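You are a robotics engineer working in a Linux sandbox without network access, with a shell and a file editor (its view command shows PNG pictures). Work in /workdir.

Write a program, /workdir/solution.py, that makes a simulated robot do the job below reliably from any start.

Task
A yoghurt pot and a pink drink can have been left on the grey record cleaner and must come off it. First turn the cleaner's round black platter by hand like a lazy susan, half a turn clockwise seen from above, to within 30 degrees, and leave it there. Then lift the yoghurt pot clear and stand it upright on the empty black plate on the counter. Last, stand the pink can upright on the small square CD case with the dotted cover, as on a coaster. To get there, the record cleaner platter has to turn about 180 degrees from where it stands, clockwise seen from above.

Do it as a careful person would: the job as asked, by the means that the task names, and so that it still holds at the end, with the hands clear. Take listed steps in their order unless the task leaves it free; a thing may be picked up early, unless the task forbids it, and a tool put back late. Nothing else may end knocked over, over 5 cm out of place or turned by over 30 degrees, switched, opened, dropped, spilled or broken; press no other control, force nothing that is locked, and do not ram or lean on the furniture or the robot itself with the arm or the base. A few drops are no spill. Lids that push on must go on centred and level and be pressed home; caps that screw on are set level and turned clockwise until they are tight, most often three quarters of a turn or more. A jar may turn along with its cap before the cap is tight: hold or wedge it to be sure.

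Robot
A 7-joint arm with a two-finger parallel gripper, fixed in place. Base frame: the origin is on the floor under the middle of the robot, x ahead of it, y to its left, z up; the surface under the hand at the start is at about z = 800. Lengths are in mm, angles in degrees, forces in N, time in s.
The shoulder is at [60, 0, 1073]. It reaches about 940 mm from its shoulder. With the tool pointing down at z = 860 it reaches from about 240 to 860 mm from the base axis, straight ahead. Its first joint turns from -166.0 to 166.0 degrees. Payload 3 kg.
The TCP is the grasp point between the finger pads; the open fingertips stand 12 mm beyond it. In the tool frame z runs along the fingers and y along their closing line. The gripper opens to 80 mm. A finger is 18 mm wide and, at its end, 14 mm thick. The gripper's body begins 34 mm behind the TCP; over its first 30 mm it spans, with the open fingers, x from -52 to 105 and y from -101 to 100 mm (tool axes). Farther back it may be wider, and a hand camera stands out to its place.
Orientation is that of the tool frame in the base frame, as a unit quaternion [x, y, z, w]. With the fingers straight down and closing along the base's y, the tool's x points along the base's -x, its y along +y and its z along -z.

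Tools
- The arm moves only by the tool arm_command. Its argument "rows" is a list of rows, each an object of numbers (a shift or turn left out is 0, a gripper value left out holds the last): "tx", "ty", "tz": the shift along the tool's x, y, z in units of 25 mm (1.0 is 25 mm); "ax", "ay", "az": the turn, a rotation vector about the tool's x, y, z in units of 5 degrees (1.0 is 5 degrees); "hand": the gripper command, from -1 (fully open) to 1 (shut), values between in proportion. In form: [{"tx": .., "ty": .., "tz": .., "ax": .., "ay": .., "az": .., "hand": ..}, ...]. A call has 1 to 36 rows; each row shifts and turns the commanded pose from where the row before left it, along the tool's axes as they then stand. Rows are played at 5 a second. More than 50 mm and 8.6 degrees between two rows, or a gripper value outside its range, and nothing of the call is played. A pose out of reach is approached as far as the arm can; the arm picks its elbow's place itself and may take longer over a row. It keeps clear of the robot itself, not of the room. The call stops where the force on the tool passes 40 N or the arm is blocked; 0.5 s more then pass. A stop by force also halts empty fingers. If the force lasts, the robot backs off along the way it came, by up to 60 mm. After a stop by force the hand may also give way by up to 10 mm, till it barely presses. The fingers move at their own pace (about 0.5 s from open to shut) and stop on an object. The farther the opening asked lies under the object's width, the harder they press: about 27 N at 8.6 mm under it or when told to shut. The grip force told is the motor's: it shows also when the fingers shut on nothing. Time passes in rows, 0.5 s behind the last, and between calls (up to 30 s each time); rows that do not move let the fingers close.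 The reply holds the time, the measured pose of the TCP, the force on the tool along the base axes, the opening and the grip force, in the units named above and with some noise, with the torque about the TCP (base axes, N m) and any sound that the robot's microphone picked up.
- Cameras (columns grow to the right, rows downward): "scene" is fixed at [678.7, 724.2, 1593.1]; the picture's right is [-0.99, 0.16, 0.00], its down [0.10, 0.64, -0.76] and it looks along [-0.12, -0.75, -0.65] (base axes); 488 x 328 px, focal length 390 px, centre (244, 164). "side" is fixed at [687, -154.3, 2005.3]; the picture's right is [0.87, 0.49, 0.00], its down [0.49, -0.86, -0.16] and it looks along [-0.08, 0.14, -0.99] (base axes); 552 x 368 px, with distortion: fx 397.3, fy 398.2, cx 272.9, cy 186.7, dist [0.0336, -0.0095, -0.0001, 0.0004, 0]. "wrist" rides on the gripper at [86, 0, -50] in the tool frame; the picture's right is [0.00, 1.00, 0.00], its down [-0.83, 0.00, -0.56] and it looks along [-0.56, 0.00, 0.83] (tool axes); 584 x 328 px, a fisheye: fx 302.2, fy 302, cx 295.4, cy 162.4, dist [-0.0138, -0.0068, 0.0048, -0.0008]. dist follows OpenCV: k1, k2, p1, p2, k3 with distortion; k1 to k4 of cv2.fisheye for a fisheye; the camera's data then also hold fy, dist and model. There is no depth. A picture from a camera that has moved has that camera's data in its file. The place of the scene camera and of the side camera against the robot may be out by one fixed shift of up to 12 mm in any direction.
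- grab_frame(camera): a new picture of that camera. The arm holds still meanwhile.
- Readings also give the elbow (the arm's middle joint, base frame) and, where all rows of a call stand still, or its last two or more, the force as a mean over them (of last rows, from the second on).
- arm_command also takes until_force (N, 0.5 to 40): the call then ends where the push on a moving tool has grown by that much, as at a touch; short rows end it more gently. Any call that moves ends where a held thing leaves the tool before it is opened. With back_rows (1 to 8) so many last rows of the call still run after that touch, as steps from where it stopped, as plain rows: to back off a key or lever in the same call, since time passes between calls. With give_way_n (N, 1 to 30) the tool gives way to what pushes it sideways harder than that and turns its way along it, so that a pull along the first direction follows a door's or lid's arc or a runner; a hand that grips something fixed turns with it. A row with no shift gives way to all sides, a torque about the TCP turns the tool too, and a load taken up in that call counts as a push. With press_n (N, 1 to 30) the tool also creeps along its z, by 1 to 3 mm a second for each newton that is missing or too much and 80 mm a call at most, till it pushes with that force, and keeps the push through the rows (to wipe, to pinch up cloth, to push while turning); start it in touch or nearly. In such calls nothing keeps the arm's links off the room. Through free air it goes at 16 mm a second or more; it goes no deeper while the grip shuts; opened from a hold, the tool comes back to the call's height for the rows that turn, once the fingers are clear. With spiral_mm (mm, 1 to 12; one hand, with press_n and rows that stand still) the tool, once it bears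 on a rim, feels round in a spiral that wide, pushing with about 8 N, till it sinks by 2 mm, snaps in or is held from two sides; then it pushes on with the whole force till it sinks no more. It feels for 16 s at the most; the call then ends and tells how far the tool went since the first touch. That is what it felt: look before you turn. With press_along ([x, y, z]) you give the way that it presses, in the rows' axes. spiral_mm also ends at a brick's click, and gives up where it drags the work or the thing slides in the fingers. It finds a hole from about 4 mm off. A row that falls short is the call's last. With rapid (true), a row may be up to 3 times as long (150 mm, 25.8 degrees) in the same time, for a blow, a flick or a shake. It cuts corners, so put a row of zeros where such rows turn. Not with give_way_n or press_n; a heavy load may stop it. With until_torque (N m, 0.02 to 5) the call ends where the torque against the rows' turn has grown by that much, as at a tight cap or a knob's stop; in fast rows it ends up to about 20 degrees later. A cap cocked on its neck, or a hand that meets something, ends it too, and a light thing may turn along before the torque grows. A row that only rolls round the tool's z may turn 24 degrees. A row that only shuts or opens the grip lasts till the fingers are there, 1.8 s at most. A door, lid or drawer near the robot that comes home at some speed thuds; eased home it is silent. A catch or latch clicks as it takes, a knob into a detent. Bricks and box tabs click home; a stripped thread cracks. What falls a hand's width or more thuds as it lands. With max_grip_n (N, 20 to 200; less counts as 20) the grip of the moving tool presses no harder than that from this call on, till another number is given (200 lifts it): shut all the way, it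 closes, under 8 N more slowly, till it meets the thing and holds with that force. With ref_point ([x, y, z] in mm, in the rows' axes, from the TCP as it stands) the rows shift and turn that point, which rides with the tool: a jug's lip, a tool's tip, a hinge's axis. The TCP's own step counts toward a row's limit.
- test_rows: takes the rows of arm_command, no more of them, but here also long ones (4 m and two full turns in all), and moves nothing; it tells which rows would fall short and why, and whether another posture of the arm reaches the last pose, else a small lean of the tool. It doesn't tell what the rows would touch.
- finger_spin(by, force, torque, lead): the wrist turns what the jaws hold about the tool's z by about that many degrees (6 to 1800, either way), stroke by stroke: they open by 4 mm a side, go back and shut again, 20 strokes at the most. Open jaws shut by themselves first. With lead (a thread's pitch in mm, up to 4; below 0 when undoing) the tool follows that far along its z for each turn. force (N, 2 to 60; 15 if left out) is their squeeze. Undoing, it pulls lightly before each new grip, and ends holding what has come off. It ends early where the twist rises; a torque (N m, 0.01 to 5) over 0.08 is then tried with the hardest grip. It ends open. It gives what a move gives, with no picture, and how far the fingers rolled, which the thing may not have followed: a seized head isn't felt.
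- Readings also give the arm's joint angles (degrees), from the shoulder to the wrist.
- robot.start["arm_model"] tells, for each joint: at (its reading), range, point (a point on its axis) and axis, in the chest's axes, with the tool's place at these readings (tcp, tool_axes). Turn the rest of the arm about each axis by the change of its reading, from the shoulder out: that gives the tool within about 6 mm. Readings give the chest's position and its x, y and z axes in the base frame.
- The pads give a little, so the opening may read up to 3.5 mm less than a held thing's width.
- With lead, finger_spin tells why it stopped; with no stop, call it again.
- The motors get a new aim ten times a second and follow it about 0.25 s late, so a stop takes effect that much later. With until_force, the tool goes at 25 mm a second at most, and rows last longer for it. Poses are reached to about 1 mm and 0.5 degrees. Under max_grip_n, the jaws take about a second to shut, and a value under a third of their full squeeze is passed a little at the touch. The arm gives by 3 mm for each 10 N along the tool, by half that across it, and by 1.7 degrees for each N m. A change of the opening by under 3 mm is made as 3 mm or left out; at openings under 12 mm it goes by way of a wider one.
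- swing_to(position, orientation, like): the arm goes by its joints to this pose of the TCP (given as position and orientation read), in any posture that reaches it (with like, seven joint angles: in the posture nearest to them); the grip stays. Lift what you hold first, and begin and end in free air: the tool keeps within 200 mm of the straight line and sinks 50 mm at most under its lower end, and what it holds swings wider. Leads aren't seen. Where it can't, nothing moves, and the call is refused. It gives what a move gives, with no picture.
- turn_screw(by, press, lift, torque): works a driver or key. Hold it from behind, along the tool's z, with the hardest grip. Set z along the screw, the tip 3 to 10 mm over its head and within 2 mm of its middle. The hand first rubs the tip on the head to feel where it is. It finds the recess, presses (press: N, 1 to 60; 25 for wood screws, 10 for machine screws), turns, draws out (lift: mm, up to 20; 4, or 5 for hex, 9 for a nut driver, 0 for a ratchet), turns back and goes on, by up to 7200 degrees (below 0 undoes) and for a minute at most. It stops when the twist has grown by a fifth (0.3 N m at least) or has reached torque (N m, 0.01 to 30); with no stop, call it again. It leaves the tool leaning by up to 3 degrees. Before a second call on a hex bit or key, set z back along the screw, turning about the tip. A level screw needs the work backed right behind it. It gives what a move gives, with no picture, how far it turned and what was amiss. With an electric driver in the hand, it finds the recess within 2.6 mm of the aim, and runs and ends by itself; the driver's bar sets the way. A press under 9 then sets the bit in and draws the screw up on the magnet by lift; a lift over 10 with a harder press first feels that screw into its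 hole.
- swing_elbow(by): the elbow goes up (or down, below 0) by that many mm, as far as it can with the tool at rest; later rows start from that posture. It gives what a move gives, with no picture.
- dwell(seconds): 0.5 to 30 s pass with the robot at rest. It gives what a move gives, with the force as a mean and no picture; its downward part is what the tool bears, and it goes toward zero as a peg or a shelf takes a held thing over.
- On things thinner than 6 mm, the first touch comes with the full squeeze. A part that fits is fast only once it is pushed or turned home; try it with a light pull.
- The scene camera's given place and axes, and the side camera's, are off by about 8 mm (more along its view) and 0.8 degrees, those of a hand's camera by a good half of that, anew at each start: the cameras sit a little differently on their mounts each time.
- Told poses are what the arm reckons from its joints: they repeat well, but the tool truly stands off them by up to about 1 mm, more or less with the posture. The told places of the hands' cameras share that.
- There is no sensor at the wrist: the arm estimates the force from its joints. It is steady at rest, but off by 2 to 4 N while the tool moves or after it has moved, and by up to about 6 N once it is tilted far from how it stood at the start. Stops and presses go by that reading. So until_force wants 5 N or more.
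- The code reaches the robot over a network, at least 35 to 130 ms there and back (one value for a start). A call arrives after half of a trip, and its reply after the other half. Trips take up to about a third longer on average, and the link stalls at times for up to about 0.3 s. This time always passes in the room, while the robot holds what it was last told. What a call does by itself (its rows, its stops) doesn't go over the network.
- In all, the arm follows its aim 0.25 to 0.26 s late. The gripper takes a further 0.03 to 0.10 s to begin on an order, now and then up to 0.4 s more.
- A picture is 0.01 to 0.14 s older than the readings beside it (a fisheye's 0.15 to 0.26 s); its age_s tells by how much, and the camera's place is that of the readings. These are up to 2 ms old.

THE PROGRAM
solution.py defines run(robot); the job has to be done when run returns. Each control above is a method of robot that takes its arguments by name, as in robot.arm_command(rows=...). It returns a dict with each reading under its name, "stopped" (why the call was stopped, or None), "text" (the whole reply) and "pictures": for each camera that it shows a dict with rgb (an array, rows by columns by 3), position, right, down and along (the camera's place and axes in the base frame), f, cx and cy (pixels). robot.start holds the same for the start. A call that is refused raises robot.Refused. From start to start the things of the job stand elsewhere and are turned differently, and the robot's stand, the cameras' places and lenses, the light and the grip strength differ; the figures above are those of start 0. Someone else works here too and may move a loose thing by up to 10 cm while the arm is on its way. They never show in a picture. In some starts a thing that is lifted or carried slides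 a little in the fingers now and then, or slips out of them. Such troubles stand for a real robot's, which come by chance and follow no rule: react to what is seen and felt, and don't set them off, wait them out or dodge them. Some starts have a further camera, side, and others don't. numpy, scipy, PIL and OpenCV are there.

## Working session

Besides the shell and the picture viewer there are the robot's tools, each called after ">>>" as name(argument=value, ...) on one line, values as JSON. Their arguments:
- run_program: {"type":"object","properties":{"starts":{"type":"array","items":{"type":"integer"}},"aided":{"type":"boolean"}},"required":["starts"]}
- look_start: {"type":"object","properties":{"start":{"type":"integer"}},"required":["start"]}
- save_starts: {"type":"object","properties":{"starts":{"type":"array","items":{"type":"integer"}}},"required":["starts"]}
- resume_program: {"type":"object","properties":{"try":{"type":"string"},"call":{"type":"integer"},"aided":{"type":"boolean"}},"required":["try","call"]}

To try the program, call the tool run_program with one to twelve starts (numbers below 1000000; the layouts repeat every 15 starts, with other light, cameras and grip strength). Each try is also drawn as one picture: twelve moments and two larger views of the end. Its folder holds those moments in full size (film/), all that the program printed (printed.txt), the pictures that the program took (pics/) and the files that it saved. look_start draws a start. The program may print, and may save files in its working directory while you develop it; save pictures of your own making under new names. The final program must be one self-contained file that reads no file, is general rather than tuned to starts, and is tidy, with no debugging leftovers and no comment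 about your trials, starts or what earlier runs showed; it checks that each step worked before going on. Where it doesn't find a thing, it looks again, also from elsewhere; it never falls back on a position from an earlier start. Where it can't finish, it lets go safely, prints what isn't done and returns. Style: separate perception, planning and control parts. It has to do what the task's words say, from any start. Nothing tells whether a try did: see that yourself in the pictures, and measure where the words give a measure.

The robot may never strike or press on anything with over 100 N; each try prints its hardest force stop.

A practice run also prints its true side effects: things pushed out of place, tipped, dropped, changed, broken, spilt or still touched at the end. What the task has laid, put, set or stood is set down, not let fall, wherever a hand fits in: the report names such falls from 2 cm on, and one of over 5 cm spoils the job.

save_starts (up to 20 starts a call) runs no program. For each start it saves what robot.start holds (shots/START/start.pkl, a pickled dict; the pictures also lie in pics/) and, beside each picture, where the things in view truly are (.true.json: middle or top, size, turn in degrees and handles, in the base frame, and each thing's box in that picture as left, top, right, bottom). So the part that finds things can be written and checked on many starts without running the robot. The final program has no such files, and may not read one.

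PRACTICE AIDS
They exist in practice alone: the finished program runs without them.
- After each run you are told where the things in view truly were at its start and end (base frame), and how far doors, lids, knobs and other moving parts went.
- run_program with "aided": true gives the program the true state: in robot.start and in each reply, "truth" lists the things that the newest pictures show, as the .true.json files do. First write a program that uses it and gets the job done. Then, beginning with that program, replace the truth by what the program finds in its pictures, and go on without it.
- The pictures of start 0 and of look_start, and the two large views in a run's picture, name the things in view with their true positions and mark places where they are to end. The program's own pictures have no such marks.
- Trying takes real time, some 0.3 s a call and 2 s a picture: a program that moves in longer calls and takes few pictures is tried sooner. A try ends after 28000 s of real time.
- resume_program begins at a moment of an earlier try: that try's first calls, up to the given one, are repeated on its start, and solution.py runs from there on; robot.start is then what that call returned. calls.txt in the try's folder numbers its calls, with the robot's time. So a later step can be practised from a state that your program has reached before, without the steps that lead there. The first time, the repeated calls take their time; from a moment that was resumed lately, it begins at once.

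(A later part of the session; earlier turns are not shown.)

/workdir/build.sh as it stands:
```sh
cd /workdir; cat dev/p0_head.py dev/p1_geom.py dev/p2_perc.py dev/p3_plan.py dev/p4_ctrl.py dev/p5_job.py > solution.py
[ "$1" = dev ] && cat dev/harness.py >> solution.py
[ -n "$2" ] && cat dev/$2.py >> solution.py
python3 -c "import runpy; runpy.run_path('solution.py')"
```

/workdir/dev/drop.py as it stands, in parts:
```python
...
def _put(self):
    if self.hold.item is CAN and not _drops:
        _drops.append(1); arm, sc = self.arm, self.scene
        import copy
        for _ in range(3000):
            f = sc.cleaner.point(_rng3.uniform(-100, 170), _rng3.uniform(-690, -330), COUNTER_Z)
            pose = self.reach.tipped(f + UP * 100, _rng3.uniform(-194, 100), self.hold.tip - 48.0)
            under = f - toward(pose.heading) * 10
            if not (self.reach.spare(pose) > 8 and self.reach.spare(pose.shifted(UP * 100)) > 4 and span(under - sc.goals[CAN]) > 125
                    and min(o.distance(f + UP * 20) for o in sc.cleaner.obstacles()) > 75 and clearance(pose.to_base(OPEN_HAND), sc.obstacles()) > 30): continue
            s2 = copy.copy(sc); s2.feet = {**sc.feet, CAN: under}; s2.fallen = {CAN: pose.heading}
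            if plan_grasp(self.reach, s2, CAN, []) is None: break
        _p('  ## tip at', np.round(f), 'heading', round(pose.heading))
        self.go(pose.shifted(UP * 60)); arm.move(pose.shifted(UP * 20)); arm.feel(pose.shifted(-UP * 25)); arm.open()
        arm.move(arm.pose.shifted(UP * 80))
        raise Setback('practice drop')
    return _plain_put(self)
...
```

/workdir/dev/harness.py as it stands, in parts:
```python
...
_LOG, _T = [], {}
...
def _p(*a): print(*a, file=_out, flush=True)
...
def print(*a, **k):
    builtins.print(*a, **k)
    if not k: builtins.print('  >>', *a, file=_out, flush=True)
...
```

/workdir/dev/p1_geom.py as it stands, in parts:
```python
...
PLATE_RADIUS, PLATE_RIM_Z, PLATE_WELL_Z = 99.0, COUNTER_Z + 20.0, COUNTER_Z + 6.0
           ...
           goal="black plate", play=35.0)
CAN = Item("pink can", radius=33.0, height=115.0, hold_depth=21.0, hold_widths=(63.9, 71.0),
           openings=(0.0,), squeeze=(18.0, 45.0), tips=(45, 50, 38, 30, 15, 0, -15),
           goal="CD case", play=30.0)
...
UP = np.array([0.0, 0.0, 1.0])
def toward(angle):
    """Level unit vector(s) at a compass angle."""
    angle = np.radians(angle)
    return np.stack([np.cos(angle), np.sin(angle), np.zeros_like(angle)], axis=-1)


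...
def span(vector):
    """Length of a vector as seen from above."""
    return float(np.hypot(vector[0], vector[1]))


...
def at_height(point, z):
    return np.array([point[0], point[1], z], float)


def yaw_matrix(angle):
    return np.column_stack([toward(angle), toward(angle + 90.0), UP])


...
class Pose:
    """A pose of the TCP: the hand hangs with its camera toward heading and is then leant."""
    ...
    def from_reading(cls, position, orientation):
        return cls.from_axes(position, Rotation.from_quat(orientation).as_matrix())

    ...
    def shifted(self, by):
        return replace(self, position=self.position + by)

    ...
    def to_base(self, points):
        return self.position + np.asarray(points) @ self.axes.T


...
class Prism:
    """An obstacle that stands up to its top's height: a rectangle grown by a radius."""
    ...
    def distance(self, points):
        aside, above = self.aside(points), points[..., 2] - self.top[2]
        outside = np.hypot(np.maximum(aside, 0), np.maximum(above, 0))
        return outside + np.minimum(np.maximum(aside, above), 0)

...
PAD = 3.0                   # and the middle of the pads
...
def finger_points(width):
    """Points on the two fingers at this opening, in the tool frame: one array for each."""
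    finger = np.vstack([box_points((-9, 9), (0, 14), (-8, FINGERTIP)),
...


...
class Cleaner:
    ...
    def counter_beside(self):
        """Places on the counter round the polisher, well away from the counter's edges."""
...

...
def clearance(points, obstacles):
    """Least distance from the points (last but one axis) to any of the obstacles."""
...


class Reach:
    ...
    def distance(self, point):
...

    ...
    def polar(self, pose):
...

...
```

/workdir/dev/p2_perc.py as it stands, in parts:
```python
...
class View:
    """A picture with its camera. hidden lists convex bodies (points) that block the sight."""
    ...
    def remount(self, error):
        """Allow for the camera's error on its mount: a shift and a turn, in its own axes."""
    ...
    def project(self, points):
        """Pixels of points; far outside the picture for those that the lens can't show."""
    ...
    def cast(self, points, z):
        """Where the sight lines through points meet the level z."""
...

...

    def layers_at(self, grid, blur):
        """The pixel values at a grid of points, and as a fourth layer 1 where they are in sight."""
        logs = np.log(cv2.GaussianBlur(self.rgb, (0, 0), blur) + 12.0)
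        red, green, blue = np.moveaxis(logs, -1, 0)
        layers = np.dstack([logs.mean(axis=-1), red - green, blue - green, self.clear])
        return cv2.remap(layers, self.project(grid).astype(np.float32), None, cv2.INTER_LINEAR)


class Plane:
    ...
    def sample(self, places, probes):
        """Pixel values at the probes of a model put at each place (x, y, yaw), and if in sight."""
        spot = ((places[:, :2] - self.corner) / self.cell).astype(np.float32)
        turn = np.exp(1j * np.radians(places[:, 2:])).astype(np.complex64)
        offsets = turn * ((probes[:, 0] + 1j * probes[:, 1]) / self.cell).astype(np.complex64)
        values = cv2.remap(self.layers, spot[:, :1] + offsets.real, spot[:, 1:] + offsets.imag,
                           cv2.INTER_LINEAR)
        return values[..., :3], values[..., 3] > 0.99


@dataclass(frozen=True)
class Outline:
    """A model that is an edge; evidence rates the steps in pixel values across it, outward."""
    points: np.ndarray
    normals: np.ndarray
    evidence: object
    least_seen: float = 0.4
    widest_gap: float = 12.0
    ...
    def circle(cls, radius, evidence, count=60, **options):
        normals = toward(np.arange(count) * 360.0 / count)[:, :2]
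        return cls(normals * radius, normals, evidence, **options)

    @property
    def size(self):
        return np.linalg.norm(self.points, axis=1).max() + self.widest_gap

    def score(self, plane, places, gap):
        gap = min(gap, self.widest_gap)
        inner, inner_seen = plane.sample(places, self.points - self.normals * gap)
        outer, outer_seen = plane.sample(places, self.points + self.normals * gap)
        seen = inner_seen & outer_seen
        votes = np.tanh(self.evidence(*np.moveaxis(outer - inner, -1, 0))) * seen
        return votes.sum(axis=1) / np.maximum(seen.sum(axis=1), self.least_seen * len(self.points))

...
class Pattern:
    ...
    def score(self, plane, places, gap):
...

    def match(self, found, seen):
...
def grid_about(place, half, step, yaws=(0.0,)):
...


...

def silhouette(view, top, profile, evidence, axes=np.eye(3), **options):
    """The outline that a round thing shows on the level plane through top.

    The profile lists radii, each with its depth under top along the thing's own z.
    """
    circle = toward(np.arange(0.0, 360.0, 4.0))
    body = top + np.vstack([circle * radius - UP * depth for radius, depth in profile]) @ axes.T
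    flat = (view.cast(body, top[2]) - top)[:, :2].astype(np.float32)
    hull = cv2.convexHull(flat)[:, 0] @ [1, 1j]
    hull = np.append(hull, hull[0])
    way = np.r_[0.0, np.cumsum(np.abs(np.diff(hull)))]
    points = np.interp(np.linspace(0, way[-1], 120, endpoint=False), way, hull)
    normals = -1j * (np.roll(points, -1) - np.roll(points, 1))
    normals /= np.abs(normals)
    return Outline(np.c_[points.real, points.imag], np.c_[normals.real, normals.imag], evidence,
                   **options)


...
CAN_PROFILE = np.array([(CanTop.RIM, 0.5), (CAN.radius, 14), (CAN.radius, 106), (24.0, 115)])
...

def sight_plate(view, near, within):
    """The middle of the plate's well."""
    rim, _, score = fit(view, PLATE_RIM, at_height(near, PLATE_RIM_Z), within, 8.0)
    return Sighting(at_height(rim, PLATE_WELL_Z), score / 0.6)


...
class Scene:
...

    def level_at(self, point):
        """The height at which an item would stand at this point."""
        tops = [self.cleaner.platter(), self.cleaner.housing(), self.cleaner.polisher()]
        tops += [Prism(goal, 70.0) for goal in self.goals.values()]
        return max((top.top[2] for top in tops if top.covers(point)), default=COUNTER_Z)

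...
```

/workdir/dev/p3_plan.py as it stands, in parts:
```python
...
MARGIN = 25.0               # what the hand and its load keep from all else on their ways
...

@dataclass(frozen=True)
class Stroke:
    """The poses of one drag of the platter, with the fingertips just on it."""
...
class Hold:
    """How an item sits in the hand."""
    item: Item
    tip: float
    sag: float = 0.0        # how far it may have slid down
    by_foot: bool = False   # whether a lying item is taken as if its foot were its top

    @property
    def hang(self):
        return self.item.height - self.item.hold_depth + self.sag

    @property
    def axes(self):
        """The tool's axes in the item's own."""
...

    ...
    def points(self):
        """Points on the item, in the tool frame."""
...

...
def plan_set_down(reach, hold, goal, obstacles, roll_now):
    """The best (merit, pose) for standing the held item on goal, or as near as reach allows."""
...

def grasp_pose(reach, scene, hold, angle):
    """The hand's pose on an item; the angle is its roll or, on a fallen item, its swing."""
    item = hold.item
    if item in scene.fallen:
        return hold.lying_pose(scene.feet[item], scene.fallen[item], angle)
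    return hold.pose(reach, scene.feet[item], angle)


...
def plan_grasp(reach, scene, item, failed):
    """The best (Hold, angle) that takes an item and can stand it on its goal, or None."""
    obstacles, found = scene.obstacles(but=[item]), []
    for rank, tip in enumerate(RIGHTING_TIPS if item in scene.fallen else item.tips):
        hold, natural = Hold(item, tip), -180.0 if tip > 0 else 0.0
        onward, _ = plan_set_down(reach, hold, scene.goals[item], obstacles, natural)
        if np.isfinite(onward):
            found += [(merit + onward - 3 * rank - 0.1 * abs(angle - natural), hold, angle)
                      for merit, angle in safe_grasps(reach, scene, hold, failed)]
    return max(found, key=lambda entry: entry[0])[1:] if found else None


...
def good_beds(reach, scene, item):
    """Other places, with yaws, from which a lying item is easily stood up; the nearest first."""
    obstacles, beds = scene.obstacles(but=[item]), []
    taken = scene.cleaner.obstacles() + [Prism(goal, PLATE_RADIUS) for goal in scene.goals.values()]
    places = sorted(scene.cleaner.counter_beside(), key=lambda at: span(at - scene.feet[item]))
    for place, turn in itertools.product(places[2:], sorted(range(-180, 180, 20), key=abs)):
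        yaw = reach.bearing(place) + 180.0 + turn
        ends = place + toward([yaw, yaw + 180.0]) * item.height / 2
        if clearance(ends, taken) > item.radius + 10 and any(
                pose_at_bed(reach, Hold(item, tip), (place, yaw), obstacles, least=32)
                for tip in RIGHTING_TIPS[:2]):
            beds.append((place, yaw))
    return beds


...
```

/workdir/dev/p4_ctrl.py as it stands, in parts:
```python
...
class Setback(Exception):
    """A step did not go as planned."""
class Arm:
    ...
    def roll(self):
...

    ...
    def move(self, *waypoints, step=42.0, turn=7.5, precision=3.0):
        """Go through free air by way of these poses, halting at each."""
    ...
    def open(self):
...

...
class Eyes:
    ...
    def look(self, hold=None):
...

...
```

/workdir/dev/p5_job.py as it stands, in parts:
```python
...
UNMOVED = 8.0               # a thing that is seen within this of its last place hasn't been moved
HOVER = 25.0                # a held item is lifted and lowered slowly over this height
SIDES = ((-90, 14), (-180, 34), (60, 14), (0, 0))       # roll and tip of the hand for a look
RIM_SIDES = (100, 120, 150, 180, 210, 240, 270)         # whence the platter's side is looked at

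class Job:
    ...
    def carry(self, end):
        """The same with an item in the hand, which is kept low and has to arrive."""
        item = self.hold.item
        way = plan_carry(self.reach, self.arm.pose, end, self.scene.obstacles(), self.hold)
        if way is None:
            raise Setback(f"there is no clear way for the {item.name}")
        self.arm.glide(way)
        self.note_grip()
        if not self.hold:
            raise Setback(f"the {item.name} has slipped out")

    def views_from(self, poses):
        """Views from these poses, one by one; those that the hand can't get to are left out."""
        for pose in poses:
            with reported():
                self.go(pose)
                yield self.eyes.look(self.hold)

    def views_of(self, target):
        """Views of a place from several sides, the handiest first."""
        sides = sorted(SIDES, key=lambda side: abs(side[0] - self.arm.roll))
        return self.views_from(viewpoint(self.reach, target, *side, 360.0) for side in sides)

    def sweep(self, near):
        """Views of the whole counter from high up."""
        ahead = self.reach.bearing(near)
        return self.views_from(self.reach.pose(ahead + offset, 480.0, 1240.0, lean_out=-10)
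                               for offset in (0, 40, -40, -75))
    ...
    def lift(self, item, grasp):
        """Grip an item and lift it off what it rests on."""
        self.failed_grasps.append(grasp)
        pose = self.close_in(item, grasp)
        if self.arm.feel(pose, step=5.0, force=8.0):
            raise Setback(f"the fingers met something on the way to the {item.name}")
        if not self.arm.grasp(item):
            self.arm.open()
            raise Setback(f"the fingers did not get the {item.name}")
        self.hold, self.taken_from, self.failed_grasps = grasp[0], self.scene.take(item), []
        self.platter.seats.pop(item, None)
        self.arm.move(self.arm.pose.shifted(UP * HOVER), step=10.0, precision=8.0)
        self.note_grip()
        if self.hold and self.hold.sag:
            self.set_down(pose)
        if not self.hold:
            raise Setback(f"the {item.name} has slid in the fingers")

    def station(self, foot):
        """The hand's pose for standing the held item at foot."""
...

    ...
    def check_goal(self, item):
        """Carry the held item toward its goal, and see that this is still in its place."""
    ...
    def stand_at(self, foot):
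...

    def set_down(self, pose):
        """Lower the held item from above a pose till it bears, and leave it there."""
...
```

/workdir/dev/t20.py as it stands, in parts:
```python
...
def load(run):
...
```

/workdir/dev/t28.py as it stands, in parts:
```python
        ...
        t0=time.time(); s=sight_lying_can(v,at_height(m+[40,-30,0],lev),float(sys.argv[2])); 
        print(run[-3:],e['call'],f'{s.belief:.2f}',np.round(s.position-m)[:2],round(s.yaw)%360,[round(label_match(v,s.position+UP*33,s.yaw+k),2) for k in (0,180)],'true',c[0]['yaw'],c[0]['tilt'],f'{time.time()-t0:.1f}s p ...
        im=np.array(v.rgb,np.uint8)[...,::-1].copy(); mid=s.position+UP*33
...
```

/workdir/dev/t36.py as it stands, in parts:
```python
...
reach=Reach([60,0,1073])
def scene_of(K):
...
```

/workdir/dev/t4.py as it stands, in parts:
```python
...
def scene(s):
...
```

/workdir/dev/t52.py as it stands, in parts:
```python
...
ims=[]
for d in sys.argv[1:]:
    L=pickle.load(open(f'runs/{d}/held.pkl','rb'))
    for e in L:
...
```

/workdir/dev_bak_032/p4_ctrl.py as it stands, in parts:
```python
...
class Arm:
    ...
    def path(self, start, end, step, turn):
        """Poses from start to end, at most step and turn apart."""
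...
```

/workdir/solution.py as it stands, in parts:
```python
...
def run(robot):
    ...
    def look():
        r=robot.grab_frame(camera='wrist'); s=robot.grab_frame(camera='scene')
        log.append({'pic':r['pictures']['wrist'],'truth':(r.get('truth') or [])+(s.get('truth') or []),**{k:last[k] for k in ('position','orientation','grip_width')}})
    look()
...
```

>>> resume_program(try="034_start409", call=49, aided=true)

```text
start 409: the program ran to its end; ended at 127 s after 11 calls; force stops 0; side effects: soda can is still touched; picture: runs/041_start409/film.png
truly, at the start (base frame, mm): record cleaner platter middle [338.0, 677.0, 924.0], turned to -0.0 degrees (shut 0.0, open 360.0); yoghurt pot middle [347.0, 777.0, 966.0], turned 123.0 degrees; side plate middle [175.0, 333.0, 810.0], turned 114.0 degrees; drink can middle [265.0, 634.0, 989.0], turned -162.0 degrees; compact disc case middle [902.0, 258.0, 805.0], turned 148.0 degrees; record cleaner vacuum button middle [304.0, 474.0, 913.0], slid to -0.0 (shut 0.0, open 2.0); record cleaner fluid button middle [332.0, 445.0, 913.0], slid to -0.0 (shut 0.0, open 2.0); record cleaner turn button middle [361.0, 417.0, 913.0], slid to -0.0 (shut 0.0, open 2.0); record cleaner power button middle [389.0, 389.0, 913.0], slid to -0.0 (shut 0.0, open 2.0); record cleaner velvet lips middle [471.0, 492.0, 935.0], slid to -0.0 (shut 0.0, open 4.0); record cleaner suction arm middle [516.0, 537.0, 948.0], turned to 0.0 degrees (shut 0.0, open 50.0); record cleaner middle [361.0, 629.0, 867.0], turned -45.0 degrees
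truly, at the end (base frame, mm): record cleaner platter middle [338.0, 677.0, 924.0], turned to -0.7 degrees (shut 0.0, open 360.0); yoghurt pot middle [346.0, 777.0, 966.0], turned 123.0 degrees; side plate middle [175.0, 333.0, 810.0], turned 114.0 degrees; drink can middle [866.0, 184.0, 923.0], turned 139.0 degrees; compact disc case middle [902.0, 258.0, 805.0], turned 148.0 degrees; disc polisher lid middle [586.0, 289.0, 842.0], turned to -0.0 degrees (shut 0.0, open 105.0); disc polisher middle [552.0, 255.0, 820.0], turned -45.0 degrees; disc polisher crank middle [500.0, 196.0, 850.0], turned to 0.0 degrees (shut 0.0, open 360.0); disc middle [580.0, -28.0, 801.0], turned 29.0 degrees; snare drum middle [1068.0, -64.0, 734.0], turned 147.0 degrees
truly, parts that move: record cleaner platter turns from 0 (shut) to 360 (open) degrees: -0 at the start, -0.7 to -0 on the way, -0.7 at the end; record cleaner vacuum button slides from 0 (shut) to 2 (open) mm: -0 at the start, -0 to -0 on the way, -0 at the end; record cleaner fluid button slides from 0 (shut) to 2 (open) mm: -0 at the start, -0 to -0 on the way, -0 at the end; record cleaner turn button slides from 0 (shut) to 2 (open) mm: -0 at the start, -0 to -0 on the way, -0 at the end; record cleaner power button slides from 0 (shut) to 2 (open) mm: -0 at the start, -0 to -0 on the way, -0 at the end; record cleaner velvet lips slides from 0 (shut) to 4 (open) mm: -0 at the start, -0 to -0 on the way, -0 at the end; record cleaner suction arm turns from 0 (shut) to 50 (open) degrees: 0 at the start, 0 to 0 on the way, 0 at the end; disc polisher crank turns from 0 (shut) to 360 (open) degrees: 0 at the start, 0 to 0 on the way, 0 at the end
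{'name': 'drink can', 'centre': [921.0, 254.0, 900.0], 'size': [66.0, 66.0, 115.0], 'yaw': 139.0, 'tilt': 13, 'foot_top_z': [834.0, 966.0]}
```

>>> resume_program(try="035_start402", call=51, aided=true)

```text
start 402: the program ran to its end; ended at 142 s after 11 calls; force stops 0; side effects: soda can is still touched; picture: runs/042_start402/film.png
truly, at the start (base frame, mm): record cleaner platter middle [338.0, 748.0, 924.0], turned to -0.0 degrees (shut 0.0, open 360.0); yoghurt pot middle [418.0, 807.0, 966.0], turned 120.0 degrees; side plate middle [228.0, 346.0, 810.0], turned 139.0 degrees; drink can middle [271.0, 736.0, 989.0], turned -52.0 degrees; compact disc case middle [738.0, 228.0, 805.0], turned -13.0 degrees; record cleaner power button middle [389.0, 460.0, 913.0], slid to -0.0 (shut 0.0, open 2.0); record cleaner turn button middle [361.0, 488.0, 913.0], slid to -0.0 (shut 0.0, open 2.0); record cleaner fluid button middle [332.0, 516.0, 913.0], slid to -0.0 (shut 0.0, open 2.0); disc polisher crank middle [500.0, 266.0, 850.0], turned to 0.0 degrees (shut 0.0, open 360.0); record cleaner vacuum button middle [304.0, 544.0, 913.0], slid to -0.0 (shut 0.0, open 2.0); record cleaner velvet lips middle [471.0, 563.0, 935.0], slid to -0.0 (shut 0.0, open 4.0); disc polisher middle [552.0, 325.0, 820.0], turned -45.0 degrees
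truly, at the end (base frame, mm): record cleaner platter middle [338.0, 748.0, 924.0], turned to -0.2 degrees (shut 0.0, open 360.0); yoghurt pot middle [418.0, 807.0, 966.0], turned 120.0 degrees; side plate middle [228.0, 346.0, 810.0], turned 139.0 degrees; drink can middle [794.0, 229.0, 928.0], turned -20.0 degrees; compact disc case middle [738.0, 228.0, 805.0], turned -13.0 degrees; disc polisher lid middle [586.0, 360.0, 842.0], turned to -0.0 degrees (shut 0.0, open 105.0); disc polisher abrasive pad middle [587.0, 361.0, 834.0], turned to 0.0 degrees (shut 0.0, open 360.0); disc polisher middle [552.0, 325.0, 820.0], turned -45.0 degrees; disc middle [580.0, 42.0, 801.0], turned 29.0 degrees; disc polisher crank middle [500.0, 266.0, 850.0], turned to 0.0 degrees (shut 0.0, open 360.0); snare drum middle [1068.0, 7.0, 734.0], turned 147.0 degrees
truly, parts that move: record cleaner platter turns from 0 (shut) to 360 (open) degrees: -0 at the start, -0.2 to -0 on the way, -0.2 at the end; record cleaner power button slides from 0 (shut) to 2 (open) mm: -0 at the start, -0 to -0 on the way, -0 at the end; record cleaner turn button slides from 0 (shut) to 2 (open) mm: -0 at the start, -0 to -0 on the way, -0 at the end; record cleaner fluid button slides from 0 (shut) to 2 (open) mm: -0 at the start, -0 to -0 on the way, -0 at the end; disc polisher crank turns from 0 (shut) to 360 (open) degrees: 0 at the start, 0 to 0 on the way, 0 at the end; record cleaner vacuum button slides from 0 (shut) to 2 (open) mm: -0 at the start, -0 to -0 on the way, -0 at the end; record cleaner velvet lips slides from 0 (shut) to 4 (open) mm: -0 at the start, -0 to -0 on the way, -0 at the end; record cleaner suction arm turns from 0 (shut) to 50 (open) degrees: 0 at the start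, 0 to 0 on the way, 0 at the end
{'name': 'drink can', 'centre': [729.0, 249.0, 901.0], 'size': [66.0, 66.0, 115.0], 'yaw': -22.0, 'tilt': 32, 'foot_top_z': [828.0, 975.0]}
```

>>> resume_program(try="036_start505", call=57, aided=true)

```text
start 505: the program ran to its end; ended at 152 s after 11 calls; force stops 0; side effects: soda can tipped; soda can is still touched; yoghurt cup was dragged, not carried; picture: runs/043_start505/film.png
truly, at the start (base frame, mm): record cleaner platter middle [373.0, 713.0, 924.0], turned to -0.0 degrees (shut 0.0, open 360.0); yoghurt pot middle [444.0, 745.0, 966.0], turned -28.0 degrees; side plate middle [252.0, 334.0, 810.0], turned -127.0 degrees; drink can middle [307.0, 682.0, 989.0], turned -42.0 degrees; compact disc case middle [852.0, 317.0, 805.0], turned -44.0 degrees; disc polisher crank middle [536.0, 231.0, 850.0], turned to 0.0 degrees (shut 0.0, open 360.0); record cleaner power button middle [424.0, 424.0, 913.0], slid to -0.0 (shut 0.0, open 2.0); record cleaner turn button middle [396.0, 453.0, 913.0], slid to -0.0 (shut 0.0, open 2.0)
truly, at the end (base frame, mm): record cleaner platter middle [373.0, 713.0, 924.0], turned to 113.6 degrees (shut 0.0, open 360.0); yoghurt pot middle [375.0, 635.0, 966.0], turned -142.0 degrees; side plate middle [252.0, 334.0, 810.0], turned -127.0 degrees; drink can middle [920.0, 273.0, 940.0], turned -128.0 degrees; compact disc case middle [852.0, 317.0, 805.0], turned -44.0 degrees; disc polisher lid middle [621.0, 324.0, 842.0], turned to -0.0 degrees (shut 0.0, open 105.0); disc polisher middle [587.0, 290.0, 820.0], turned -45.0 degrees; disc polisher crank middle [536.0, 231.0, 850.0], turned to 0.0 degrees (shut 0.0, open 360.0); snare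 drum middle [1103.0, -28.0, 734.0], turned 147.0 degrees; disc middle [615.0, 7.0, 801.0], turned 29.0 degrees
truly, parts that move: record cleaner platter turns from 0 (shut) to 360 (open) degrees: -0 at the start, -0 to 113.6 on the way, 113.6 at the end; disc polisher crank turns from 0 (shut) to 360 (open) degrees: 0 at the start, 0 to 0 on the way, 0 at the end; record cleaner power button slides from 0 (shut) to 2 (open) mm: -0 at the start, -0 to -0 on the way, -0 at the end; record cleaner turn button slides from 0 (shut) to 2 (open) mm: -0 at the start, -0 to -0 on the way, -0 at the end; record cleaner vacuum button slides from 0 (shut) to 2 (open) mm: -0 at the start, -0 to -0 on the way, -0 at the end; record cleaner fluid button slides from 0 (shut) to 2 (open) mm: -0 at the start, -0 to -0 on the way, -0 at the end; record cleaner velvet lips slides from 0 (shut) to 4 (open) mm: -0 at the start, -0 to -0 on the way, -0 at the end; record cleaner suction arm turns from 0 (shut) to 50 (open) degrees: 0 at the start, 0 to 0 on the way, 0 at the end
{'name': 'drink can', 'centre': [862.0, 340.0, 911.0], 'size': [66.0, 66.0, 115.0], 'yaw': -126.0, 'tilt': 41, 'foot_top_z': [843.0, 979.0]}
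```

```bash
cd /workdir && bash build.sh && python3 dev/t52.py 039_start403 040_start405 041_start409 042_start402 043_start505 | awk 'NR%4==1 || NR%4==0'
```

```text
039_start403 centre in tool [23.6  1.6 33.3] tip -38.0 dist 38.4 tilt 17 lean 60.0 x up -0.87 w 65.1
039_start403 centre in tool [27.4  1.  36.7] tip -39.0 dist 43.4 tilt 25 lean 70.0 x up -0.94 w 65.1
040_start405 centre in tool [29.2  0.2 24.7] tip -53.0 dist 36.3 tilt 2 lean 60.0 x up -0.87 w 65.5
040_start405 centre in tool [29.8  0.1 24.7] tip -54.0 dist 36.9 tilt 3 lean 61.0 x up -0.88 w 65.5
041_start409 centre in tool [23.6 -0.4 36.5] tip -35.0 dist 41.0 tilt 13 lean 60.0 x up -0.86 w 65.0
041_start409 centre in tool [29.4 -0.6 37.3] tip -41.0 dist 45.2 tilt 19 lean 70.0 x up -0.94 w 64.8
042_start402 centre in tool [20.2  1.2 39.1] tip -29.0 dist 41.3 tilt 32 lean 60.0 x up -0.87 w 65.2
042_start402 centre in tool [20.2  1.1 39. ] tip -29.0 dist 41.3 tilt 37 lean 65.0 x up -0.9 w 65.2
043_start505 centre in tool [11.7 -0.3 37. ] tip -19.0 dist 35.9 tilt 41 lean 60.0 x up -0.87 w 65.1
043_start505 centre in tool [11.7 -0.4 37.2] tip -19.0 dist 36.2 tilt 51 lean 70.0 x up -0.94 w 65.1
```

View /tmp/held.png

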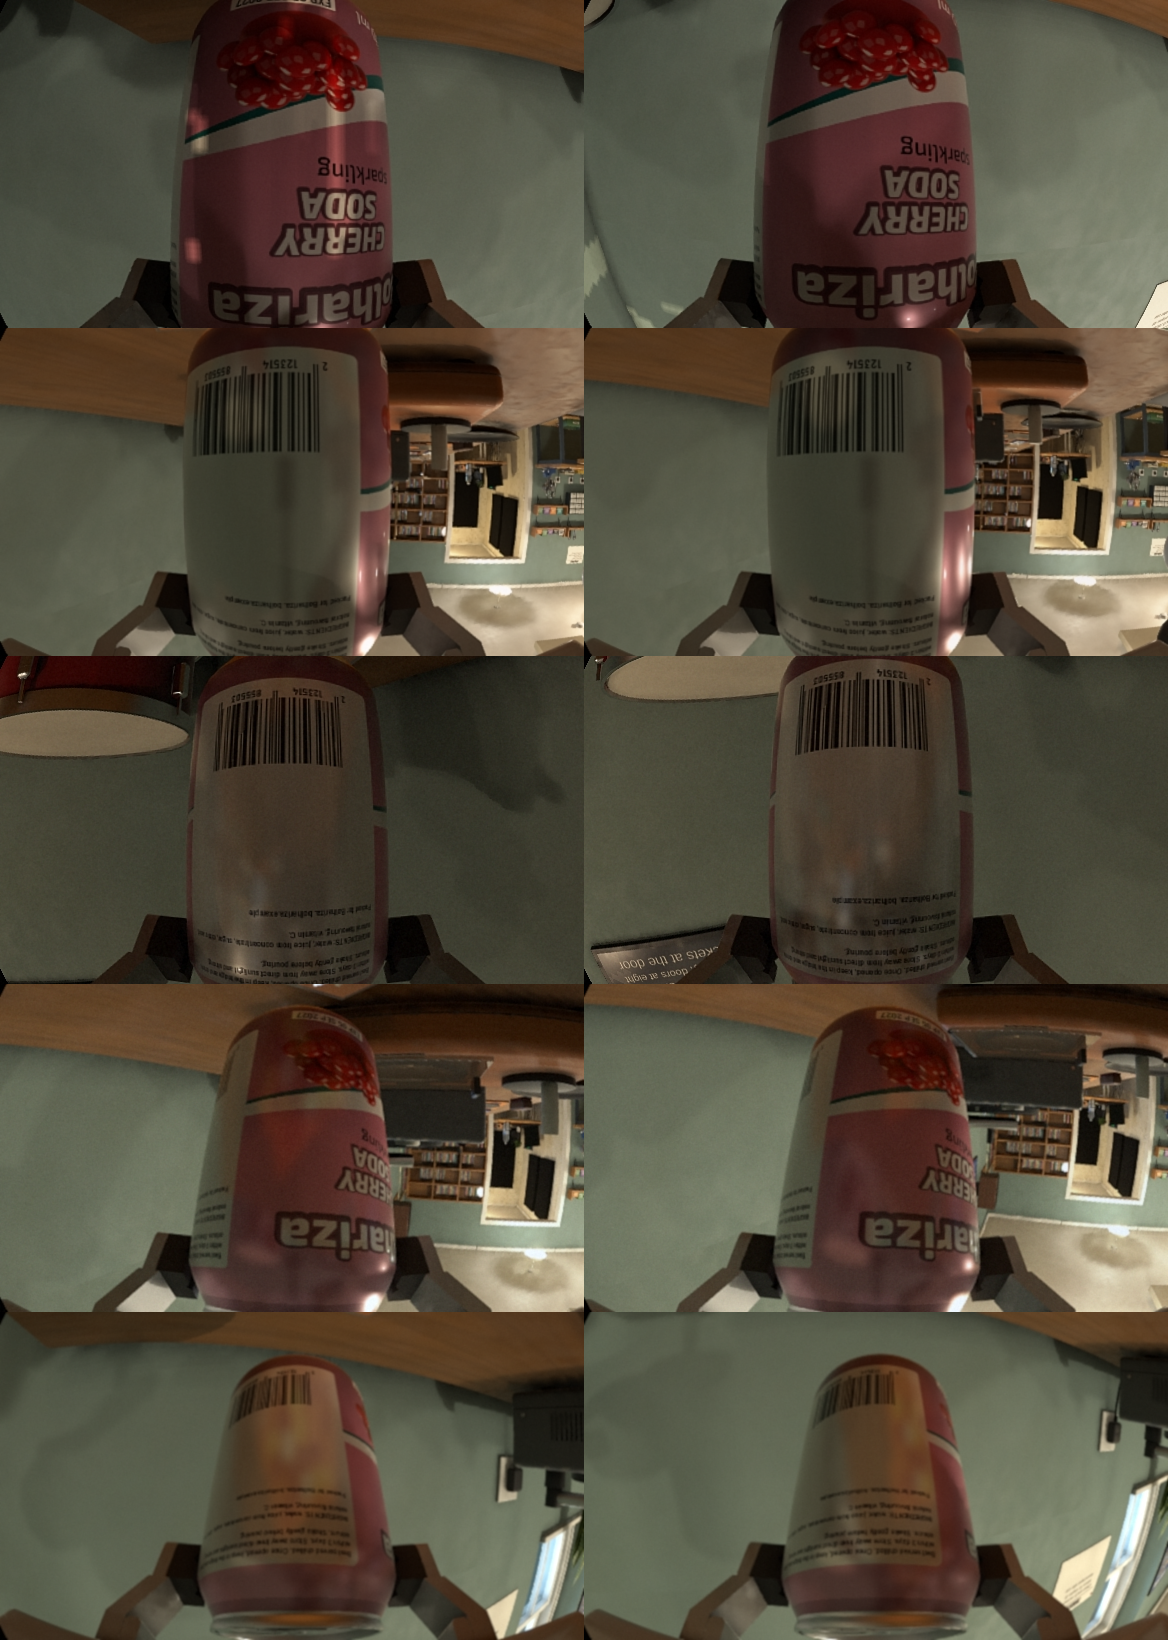

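```bash
cd /workdir && cat > dev/t53.py <<'E'
import pickle,sys,time,itertools,numpy as np,cv2
sys.path.insert(0,'.')
from solution import *
def mount(d):
    src={'038':'037','039':'036','040':'036','041':'034','042':'035','043':'036'}.get(d[:3],d[:3])+d[3:]
    l=[l for l in open(f'runs/{src}/trace.txt') if 'mount' in l][-1]
    return np.array(l[l.index('[')+1:l.index(']')].split(),float)
ring=toward(np.arange(0.,360.,6.))
body=np.vstack([ring*r-UP*d for r,d in CAN_PROFILE])
def edge(view,layers,pts,gap=2.5):
    px=view.project(pts).astype(np.float32)
    hull=cv2.convexHull(px)[:,0]@[1,1j]; hull=np.append(hull,hull[0])
    way=np.r_[0,np.cumsum(abs(np.diff(hull)))]
    p=np.interp(np.linspace(0,way[-1],240,endpoint=False),way,hull); n=-1j*(np.roll(p,-1)-np.roll(p,1)); n/=abs(n)
    q=np.array([p-n*gap,p+n*gap]).astype(np.complex64)
    a,b=cv2.remap(layers,q.real.copy(),q.imag.copy(),cv2.INTER_LINEAR)
    seen=(a[:,3]>.99)&(b[:,3]>.99); d=(b-a)[:,:3]
    return np.tanh(np.linalg.norm(d/[.4,.2,.2],axis=1))[seen].mean()
for d in sys.argv[1:]:
    L=pickle.load(open(f'runs/{d}/held.pkl','rb'))
    for e in L[::3]:
        pose=Pose.from_reading(e['position'],e['orientation']); t=[t for t in e['truth'] if 'can' in t['name']][0]
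        true=t['tilt']-np.linalg.norm(pose.lean)
        view=View(e['pic'],[pose.to_base(f) for f in finger_points(e['grip_width'])]).remount(mount(d))
        logs=np.log(cv2.GaussianBlur(view.rgb,(0,0),1.2)+12); r,g,b=np.moveaxis(logs,-1,0); layers=np.dstack([logs.mean(-1),r-g,b-g,view.clear])
        t0=time.time(); res=[]
        for tip,sag,ax,ay in itertools.product(range(-66,21,3),(-4,0,4,8,12),(-3,0,3),(-1.5,0,1.5)):
            h=Hold(CAN,tip); pts=pose.to_base((body+[ax,ay,21-sag])@h.axes+[0,0,PAD])
            res.append((edge(view,layers,pts),tip,sag,ax,ay))
        res.sort(reverse=True); b=res[0]; other=next(r for r in res if abs(r[1]-b[1])>9)
        res0=[r for r in res if r[3]==0 and r[4]==0]
        lab=[]
        for tip in range(-66,21,3):
            h=Hold(CAN,tip); tried=list(itertools.product(np.arange(0,360,5.),(-4,0,4,8,12)))
            loc=np.array([LABEL.points@yaw_matrix(ro).T-UP*(36.5+s) for ro,s in tried])
            cam=((view.origin-pose.position)@pose.axes-[0,0,PAD])@h.axes.T
            facing=loc[...,:2]@cam[:2]>0.5*33*span(cam)
            ly=view.layers_at(pose.to_base(loc@h.axes+[0,0,PAD]),6.0)
            sc=replace(LABEL,least_seen=0.12).match(ly[...,:3],facing&(ly[...,3]>.99)); lab.append((round(float(sc.max()),2),tip,tried[sc.argmax()][1]))
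        print(d,f'true {true:.0f} edge',np.round(b,2).tolist(),'other',np.round(other[:2],2).tolist(),'plain',np.round(res0[0][:3],2).tolist(),'label',max(lab),f'{time.time()-t0:.1f}s')
E
python3 dev/t53.py 038_start602 039_start403 040_start405 041_start409 042_start402 043_start505
```

```text
038_start602 true 5 edge [0.86, 6.0, 8.0, 0.0, 0.0] other [0.65, 18.0] plain [0.86, 6.0, 8.0] label (0.4, 18, -4) 1.6s
038_start602 true 5 edge [0.81, 6.0, 8.0, 0.0, 0.0] other [0.59, 18.0] plain [0.81, 6.0, 8.0] label (0.47, 18, -4) 1.6s
039_start403 true -43 edge [0.83, -39.0, 0.0, 0.0, -1.5] other [0.6, -21.0] plain [0.58, -30.0, -4.0] label (0.84, -39, -4) 1.6s
039_start403 true -45 edge [0.85, -42.0, 4.0, -3.0, -1.5] other [0.59, -30.0] plain [0.71, -39.0, 8.0] label (0.83, -36, 4) 1.7s
040_start405 true -58 edge [0.57, -60.0, 12.0, 3.0, -1.5] other [0.47, -36.0] plain [0.49, -63.0, 12.0] label (0.74, -57, -4) 1.6s
040_start405 true -58 edge [0.55, -60.0, 8.0, 3.0, -1.5] other [0.49, -33.0] plain [0.46, -66.0, 12.0] label (0.74, -57, -4) 1.6s
041_start409 true -47 edge [0.78, -39.0, -4.0, 3.0, 0.0] other [0.66, -51.0] plain [0.77, -42.0, -4.0] label (0.55, -51, 8) 1.7s
041_start409 true -51 edge [0.74, -45.0, -4.0, 3.0, 0.0] other [0.55, -33.0] plain [0.72, -48.0, -4.0] label (0.44, -57, 8) 1.7s
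042_start402 true -28 edge [0.73, -27.0, -4.0, 3.0, -1.5] other [0.51, -15.0] plain [0.64, -24.0, 4.0] label (0.79, -27, 0) 1.7s
042_start402 true -28 edge [0.73, -24.0, 4.0, 3.0, -1.5] other [0.52, -36.0] plain [0.69, -24.0, 4.0] label (0.8, -27, 0) 1.7s
043_start505 true -19 edge [0.75, -18.0, -4.0, 0.0, 0.0] other [0.58, -6.0] plain [0.75, -18.0, -4.0] label (0.48, -12, -4) 1.7s
043_start505 true -19 edge [0.77, -15.0, -4.0, 3.0, 0.0] other [0.5, -3.0] plain [0.76, -18.0, -4.0] label (0.5, -12, -4) 1.7s
```

```bash
cd /workdir && cat > /tmp/edit1.py <<'E'
import re
def sub(path, old, new):
    s=open(path).read(); assert s.count(old)==1,(path,old,s.count(old)); open(path,'w').write(s.replace(old,new))
P='dev/p2_perc.py'
sub(P,'''    def layers_at(self, grid, blur):
        """The pixel values at a grid of points, and as a fourth layer 1 where they are in sight."""
        logs = np.log(cv2.GaussianBlur(self.rgb, (0, 0), blur) + 12.0)
        red, green, blue = np.moveaxis(logs, -1, 0)
        layers = np.dstack([logs.mean(axis=-1), red - green, blue - green, self.clear])
        return cv2.remap(layers, self.project(grid).astype(np.float32), None, cv2.INTER_LINEAR)
''','''    def layers(self, blur):
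        """The pixel values, and as a fourth layer 1 where nothing blocks the sight."""
        logs = np.log(cv2.GaussianBlur(self.rgb, (0, 0), blur) + 12.0)
        red, green, blue = np.moveaxis(logs, -1, 0)
        return np.dstack([logs.mean(axis=-1), red - green, blue - green, self.clear])

    def layers_at(self, grid, blur):
        pixels = self.project(grid).astype(np.float32)
        return cv2.remap(self.layers(blur), pixels, None, cv2.INTER_LINEAR)
''')
sub(P,'''        return values[..., :3], values[..., 3] > 0.99

''','''        return values[..., :3], values[..., 3] > 0.99


class PicturePlane(Plane):
    """A view as it was taken; its lengths are pixels."""

    def __init__(self, view):
        self.cell, self.corner, self.layers = 1.0, np.zeros(2), view.layers(1.2)

''')
sub(P,'''        return cls(normals * radius, normals, evidence, **options)
''','''        return cls(normals * radius, normals, evidence, **options)

    @classmethod
    def around(cls, cloud, evidence, count=120, **options):
        hull = cv2.convexHull(cloud.astype(np.float32))[:, 0] @ [1, 1j]
        hull = np.append(hull, hull[0])
        way = np.r_[0.0, np.cumsum(np.abs(np.diff(hull)))]
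        points = np.interp(np.linspace(0, way[-1], count, endpoint=False), way, hull)
        normals = -1j * (np.roll(points, -1) - np.roll(points, 1))
        normals /= np.abs(normals)
        return cls(np.c_[points.real, points.imag], np.c_[normals.real, normals.imag], evidence,
                   **options)
''')
s=open(P).read()
a=s.index('def silhouette('); b=s.index('@dataclass(frozen=True)\nclass Sighting')
s=s[:a]+'''def round_body(profile, axes):
    """Points on a round thing; the profile lists radii, each with its depth along the thing's z."""
    circle = toward(np.arange(0.0, 360.0, 4.0))
    return np.vstack([circle * radius - UP * depth for radius, depth in profile]) @ axes.T


def silhouette(view, top, profile, evidence, axes=np.eye(3), **options):
    """The outline that a round thing under top shows on the level plane through top."""
    flat = view.cast(top + round_body(profile, axes), top[2]) - top
    return Outline.around(flat[:, :2], evidence, **options)


'''+s[b:]
open(P,'w').write(s)
sub(P,'''def sight_plate(''','''def sight_held_can(view, hand, tips):
    """At which of these tips the hand stands to the can that it holds."""
    def evidence(light, red, blue):
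        return np.linalg.norm([light / 0.4, red / 0.2, blue / 0.2], axis=0)

    def match(tip, slid):
        body = round_body(CAN_PROFILE + [0, slid - CAN.hold_depth], Hold(CAN, tip).axes.T)
        pixels = view.project(hand.to_base(body + [0, 0, PAD]))
        outline = Outline.around(pixels, evidence, 240, least_seen=0.2)
        return outline.score(plane, grid_about(np.zeros(3), 9.0, 1.5), 2.5).max()

    plane = PicturePlane(view)
    return max(tips, key=lambda tip: max(match(tip, slid) for slid in (0.0, 4.0, 8.0)))


def sight_plate(''')
# Hold moves to the geometry part
P3='dev/p3_plan.py'; s=open(P3).read()
a=s.index('@dataclass(frozen=True)\nclass Hold'); b=s.index('ROLLS = ')
hold=s[a:b]; open(P3,'w').write(s[:a]+s[b:])
g=open('dev/p1_geom.py').read().rstrip('\n')+'\n\n\n'+hold
open('dev/p1_geom.py','w').write(g)
E
python3 /tmp/edit1.py && bash build.sh && cat > dev/t54.py <<'E'
import pickle,sys,time,numpy as np
sys.path.insert(0,'.')
from solution import *
def mount(d):
    src={'038':'037','039':'036','040':'036','041':'034','042':'035','043':'036'}.get(d[:3],d[:3])+d[3:]
    l=[l for l in open(f'runs/{src}/trace.txt') if 'mount' in l][-1]
    return np.array(l[l.index('[')+1:l.index(']')].split(),float)
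for d in sys.argv[1:]:
    L=pickle.load(open(f'runs/{d}/held.pkl','rb')); out=[]; t0=time.time()
    for e in L:
        pose=Pose.from_reading(e['position'],e['orientation']); t=[t for t in e['truth'] if 'can' in t['name']][0]
        true=t['tilt']-np.linalg.norm(pose.lean)
        view=View(e['pic'],[pose.to_base(f) for f in finger_points(e['grip_width'])]).remount(mount(d))
        out.append(f"{true:.0f}/{sight_held_can(view,pose,range(-63,22,3))}")
    print(d,out,round((time.time()-t0)/4,2))
E
python3 dev/t54.py 038_start602 039_start403 040_start405 041_start409 042_start402 043_start505
cat runs/0[123]*/trace.txt | grep -o "w 6[0-9]\.[0-9] gf [2-4][0-9]" | awk '{print $2}' | sort | uniq -c | awk '$2>62.9{printf "%s:%s ",$2,$1}'
```

```text
038_start602 ['5/6', '5/9', '5/6', '5/6'] 0.2
039_start403 ['-43/-39', '-43/-39', '-44/-39', '-45/-39'] 0.2
040_start405 ['-58/-60', '-58/-60', '-32/-63', '-58/-60'] 0.19
041_start409 ['-47/-42', '-47/-45', '-43/-42', '-51/-48'] 0.2
042_start402 ['-28/-30', '-28/-30', '-28/-30', '-28/-27'] 0.2
043_start505 ['-19/-18', '-19/-18', '-19/-18', '-19/-18'] 0.21
63.2:1 63.9:1 64.6:5 64.7:3 64.8:31 64.9:10 65.0:42 65.1:147 65.2:33 65.3:45 65.4:47 65.5:106 65.6:36 65.7:48 65.8:69 65.9:12 
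```

```bash
cd /workdir && cat > /tmp/edit2.py <<'E'
def sub(path, old, new):
    s=open(path).read(); assert s.count(old)==1,(path,old,s.count(old)); open(path,'w').write(s.replace(old,new))
G,P,L,J='dev/p1_geom.py','dev/p2_perc.py','dev/p3_plan.py','dev/p5_job.py'
sub(G,"hold_widths=(63.9, 71.0)","hold_widths=(64.2, 71.0)")
sub(G,'''    by_foot: bool = False ''','''    righting: bool = False  # whether it is taken up lying in order to be stood up
    by_foot: bool = False ''')
sub(P,'''def sight_held_can(view, hand, tips):
    """At which of these tips the hand stands to the can that it holds."""''','''def sight_held_can(view, hand):
    """The tip at which the hand stands to the can that it holds."""''')
sub(P,'''    return max(tips, key=lambda tip: max(match(tip, slid) for slid in (0.0, 4.0, 8.0)))''',
'''    return max(range(-63, 22, 3), key=lambda tip: max(match(tip, slid) for slid in (0, 4, 8)))''')
sub(P,'''    def level_at(self, point):''','''    def room_at(self, points):
        """How far the counter is free round these points, but for the items."""
        goals = [Prism(goal, PLATE_RADIUS) for goal in self.goals.values()]
        return clearance(np.array(points), self.cleaner.obstacles() + goals)

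    def level_at(self, point):''')
sub(L,'''    taken = scene.cleaner.obstacles() + [Prism(goal, PLATE_RADIUS) for goal in scene.goals.values()]
''','')
sub(L,"if clearance(ends, taken) > item.radius + 10 and any(","if scene.room_at(ends) > item.radius + 10 and any(")
sub(L,'''def grasp_pose(''','''def plan_foothold(reach, scene, hold, roll_now):
    """Where to stand the held item: on its goal or else at the nearest free place; or None."""
    goal, obstacles = scene.goals[hold.item], scene.obstacles()
    places = sorted(scene.cleaner.counter_beside(), key=lambda at: span(at - goal))
    free = [(at, 40.0) for at in places if scene.room_at([at]) > hold.item.radius + MARGIN]
    return next((foot for foot, least in [(goal, 0.0)] + free
                 if plan_set_down(reach, hold, foot, obstacles, roll_now)[0] > least), None)


def grasp_pose(''')
sub(L,'''    obstacles, found = scene.obstacles(but=[item]), []
    for rank, tip in enumerate(RIGHTING_TIPS if item in scene.fallen else item.tips):
        hold, natural = Hold(item, tip), -180.0 if tip > 0 else 0.0''','''    obstacles, fallen, found = scene.obstacles(but=[item]), item in scene.fallen, []
    for rank, tip in enumerate(RIGHTING_TIPS if fallen else item.tips):
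        hold, natural = Hold(item, tip, righting=fallen), -180.0 if tip > 0 else 0.0''')
sub(J,'''HOVER = 25.0                # a held item is lifted and lowered slowly over this height
''','''HOVER = 25.0                # a held item is lifted and lowered slowly over this height
SWING_ROOM = 80.0           # and a lying one over this, so that it can swing down freely
''')
sub(J,'''        self.arm.move(self.arm.pose.shifted(UP * HOVER), step=10.0, precision=8.0)
''','''        height = SWING_ROOM if self.hold.righting else HOVER
        self.arm.move(self.arm.pose.shifted(UP * height), step=10.0, precision=8.0)
''')
sub(J,'''        item = self.hold.item
        if self.hold.tip not in RIGHTING_TIPS:      # there the item hides its goal altogether
            self.check_goal(item)
        self.stand_at(self.scene.goals[item])
''','''        item = self.hold.item
        if self.hold.righting:
            self.stand_up(item)
        else:
            self.check_goal(item)
            self.stand_at(self.scene.goals[item])

    def stand_up(self, item):
        """Turn a lying item upright and stand it on its goal or, short of that, on the counter.

        It can swing in the fingers, so it is looked at till it hangs as planned.
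        """
        foot = None
        for _ in range(4):
            tip = sight_held_can(self.eyes.look(), self.arm.pose)
            if foot is not None and abs(tip - self.hold.tip) <= 3:
                self.set_down(self.station(foot))
                return
            self.hold = replace(self.hold, tip=tip)
            foot = plan_foothold(self.reach, self.scene, self.hold, self.arm.roll)
            if foot is None:
                raise Setback(f"there is no room for the hand to stand the {item.name} up")
            self.carry(self.station(foot).shifted(UP * HOVER))
        raise Setback(f"the {item.name} keeps swinging in the fingers")
''')
E
python3 /tmp/edit2.py && bash build.sh && sed -n 1,30p dev/t44.py
```

```text
# the modelled wrist against the true one, and its clearance along the carries
src=open('dev/t43.py').read(); exec(src.split("if __name__=='__main__':\n  for run")[0])
ew=[];ea=[]
for run in glob.glob('runs/03[34]*'):
    for st,sc,call,pos,q,txt in rows(run):
        P,A,tcp=fk(st,q)
        if P[5][2]>1100: continue
        f=A[6]; pose=Pose.from_axes(tcp,np.column_stack([A[5],np.cross(f,A[5]),f]))
        d=Reach(np.add(st['chest position'],st['arm_model']['point'][1])).outline(pose)[-len(WRIST_DRUM):].reshape(7,-1,3).mean(1)
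        ax=(d[-1]-d[0])/200; W=d[2]-10*ax
        ew.append(np.linalg.norm(W-P[5])); ea.append(np.linalg.norm(d[-2]-(P[5]+A[5]*120)))
print(len(ew),np.percentile(ew,[50,90,100]).round(),np.percentile(ea,[50,90,100]).round())
for n,K in sorted(LAY.items()):
    sc=scene_of(K); P=sc.cleaner.pivot; line=''
    for item,name in ((POT,'yoghurt pot'),(CAN,'drink can')): sc.feet[item]=at_height(2*P-np.array(K[name]['centre']),PLATTER_Z)
    for item in (POT,CAN):
        h,r=plan_grasp(reach,sc,item,[]); start=grasp_pose(reach,sc,h,r).shifted(UP*25); sc.take(item)
        m,p=plan_set_down(reach,h,sc.goals[item],sc.obstacles(),r)
        way=plan_carry(reach,start,p.shifted(UP*25-toward(p.heading)*100 if h.tip>20 else UP*130),sc.obstacles(),h)
        line+=f' | tip{h.tip} roll{r:.0f} merit{m:.0f} short{span(h.foot(p)-sc.goals[item]):.0f}'
        if item is CAN: line+=' '+str([int(h.foot(q)[2]-800) for q in way[::2]])
        sc.feet[item]=sc.goals[item]
    print(n,line)
```

```bash
cd /workdir && cat > dev/t55.py <<'E'
src=open('dev/t43.py').read(); exec(src.split("if __name__=='__main__':\n  for run")[0])
import time
for n,K in sorted(LAY.items()):
    sc=scene_of(K); line=''; sc.feet[POT]=sc.goals[POT]; t0=time.time()
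    for tip in (-63,-51,-39,-27,-15,-3,6,18):
        sc.feet.pop(CAN,None); h=Hold(CAN,tip,righting=True)
        f=plan_foothold(reach,sc,h,0.0)
        if f is None: line+=' none'; continue
        m,p=plan_set_down(reach,h,f,sc.obstacles(),0.0); ft=h.foot(p); d=span(ft-sc.goals[CAN])
        sc.feet[CAN]=at_height(ft,sc.level_at(ft)); g=plan_grasp(reach,sc,CAN,[]) if d>30 else 1
        line+=f" {d:.0f}{'' if g else '!'}r{reach.polar(p)[3]:.0f}"
    print(n,round(reach.distance(sc.goals[CAN])),line,round(time.time()-t0,1))
E
python3 dev/t55.py
```

```text
0 678  0r-15 0r-15 0r0 0r-0 0r0 0r0 0r0 0r-0 1.0
1 810  0r-30 0r-15 0r0 0r0 0r0 5r0 0r-165 0r-135 0.7
2 833  0r-15 0r0 0r0 0r0 0r0 187r0 16r-165 0r-180 1.0
3 703  0r-15 0r0 0r0 0r0 0r0 0r0 0r0 0r-30 1.0
5 820  0r-15 0r0 0r0 0r0 0r0 16r0 5r-165 0r-150 0.6
6 875  0r-15 0r0 0r0 0r0 168r0 172r0 172r-135 16r-180 1.7
7 910  0r-15 0r0 5r0 161r0 169r0 201r0 169r-165 169r-150 1.6
8 757  0r-30 0r-15 0r0 0r0 0r0 0r0 0r-75 0r-90 0.8
9 789  0r-15 0r0 0r0 0r0 0r0 0r0 0r-165 0r-120 0.7
10 853  0r-30 0r0 0r0 0r0 5r0 180r-0 180r-0 0r-180 1.3
11 857  0r-15 0r0 0r0 0r0 10r0 159r0 159r0 0r-180 1.2
12 715  0r-15 0r-15 0r0 0r0 0r0 0r0 0r0 0r-45 0.9
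13 878  0r-15 0r0 0r0 0r0 170r0 187r0 170r-165 170r-150 1.5
14 778  0r-15 0r0 0r0 0r0 0r0 0r0 0r-135 0r-105 0.8
```

```bash
cd /workdir && sed -i 's/            if plan_grasp(self.reach, s2, CAN, \[\]) is None: break/            if _any or plan_grasp(self.reach, s2, CAN, []) is not None: break/; s/^        import copy$/        import copy; _any = _rng3.random() < 0.5/' dev/drop.py && cat >> dev/drop.py <<'E'
_sh = sight_held_can
def sight_held_can(view, hand):
    r = _sh(view, hand); _p('  ## tip', r, 'lean', round(float(np.linalg.norm(hand.lean))), 'true tilt', _T.get('drink can', {}).get('tilt')); return r
E
bash build.sh dev drop
```

```text
(no output)
```

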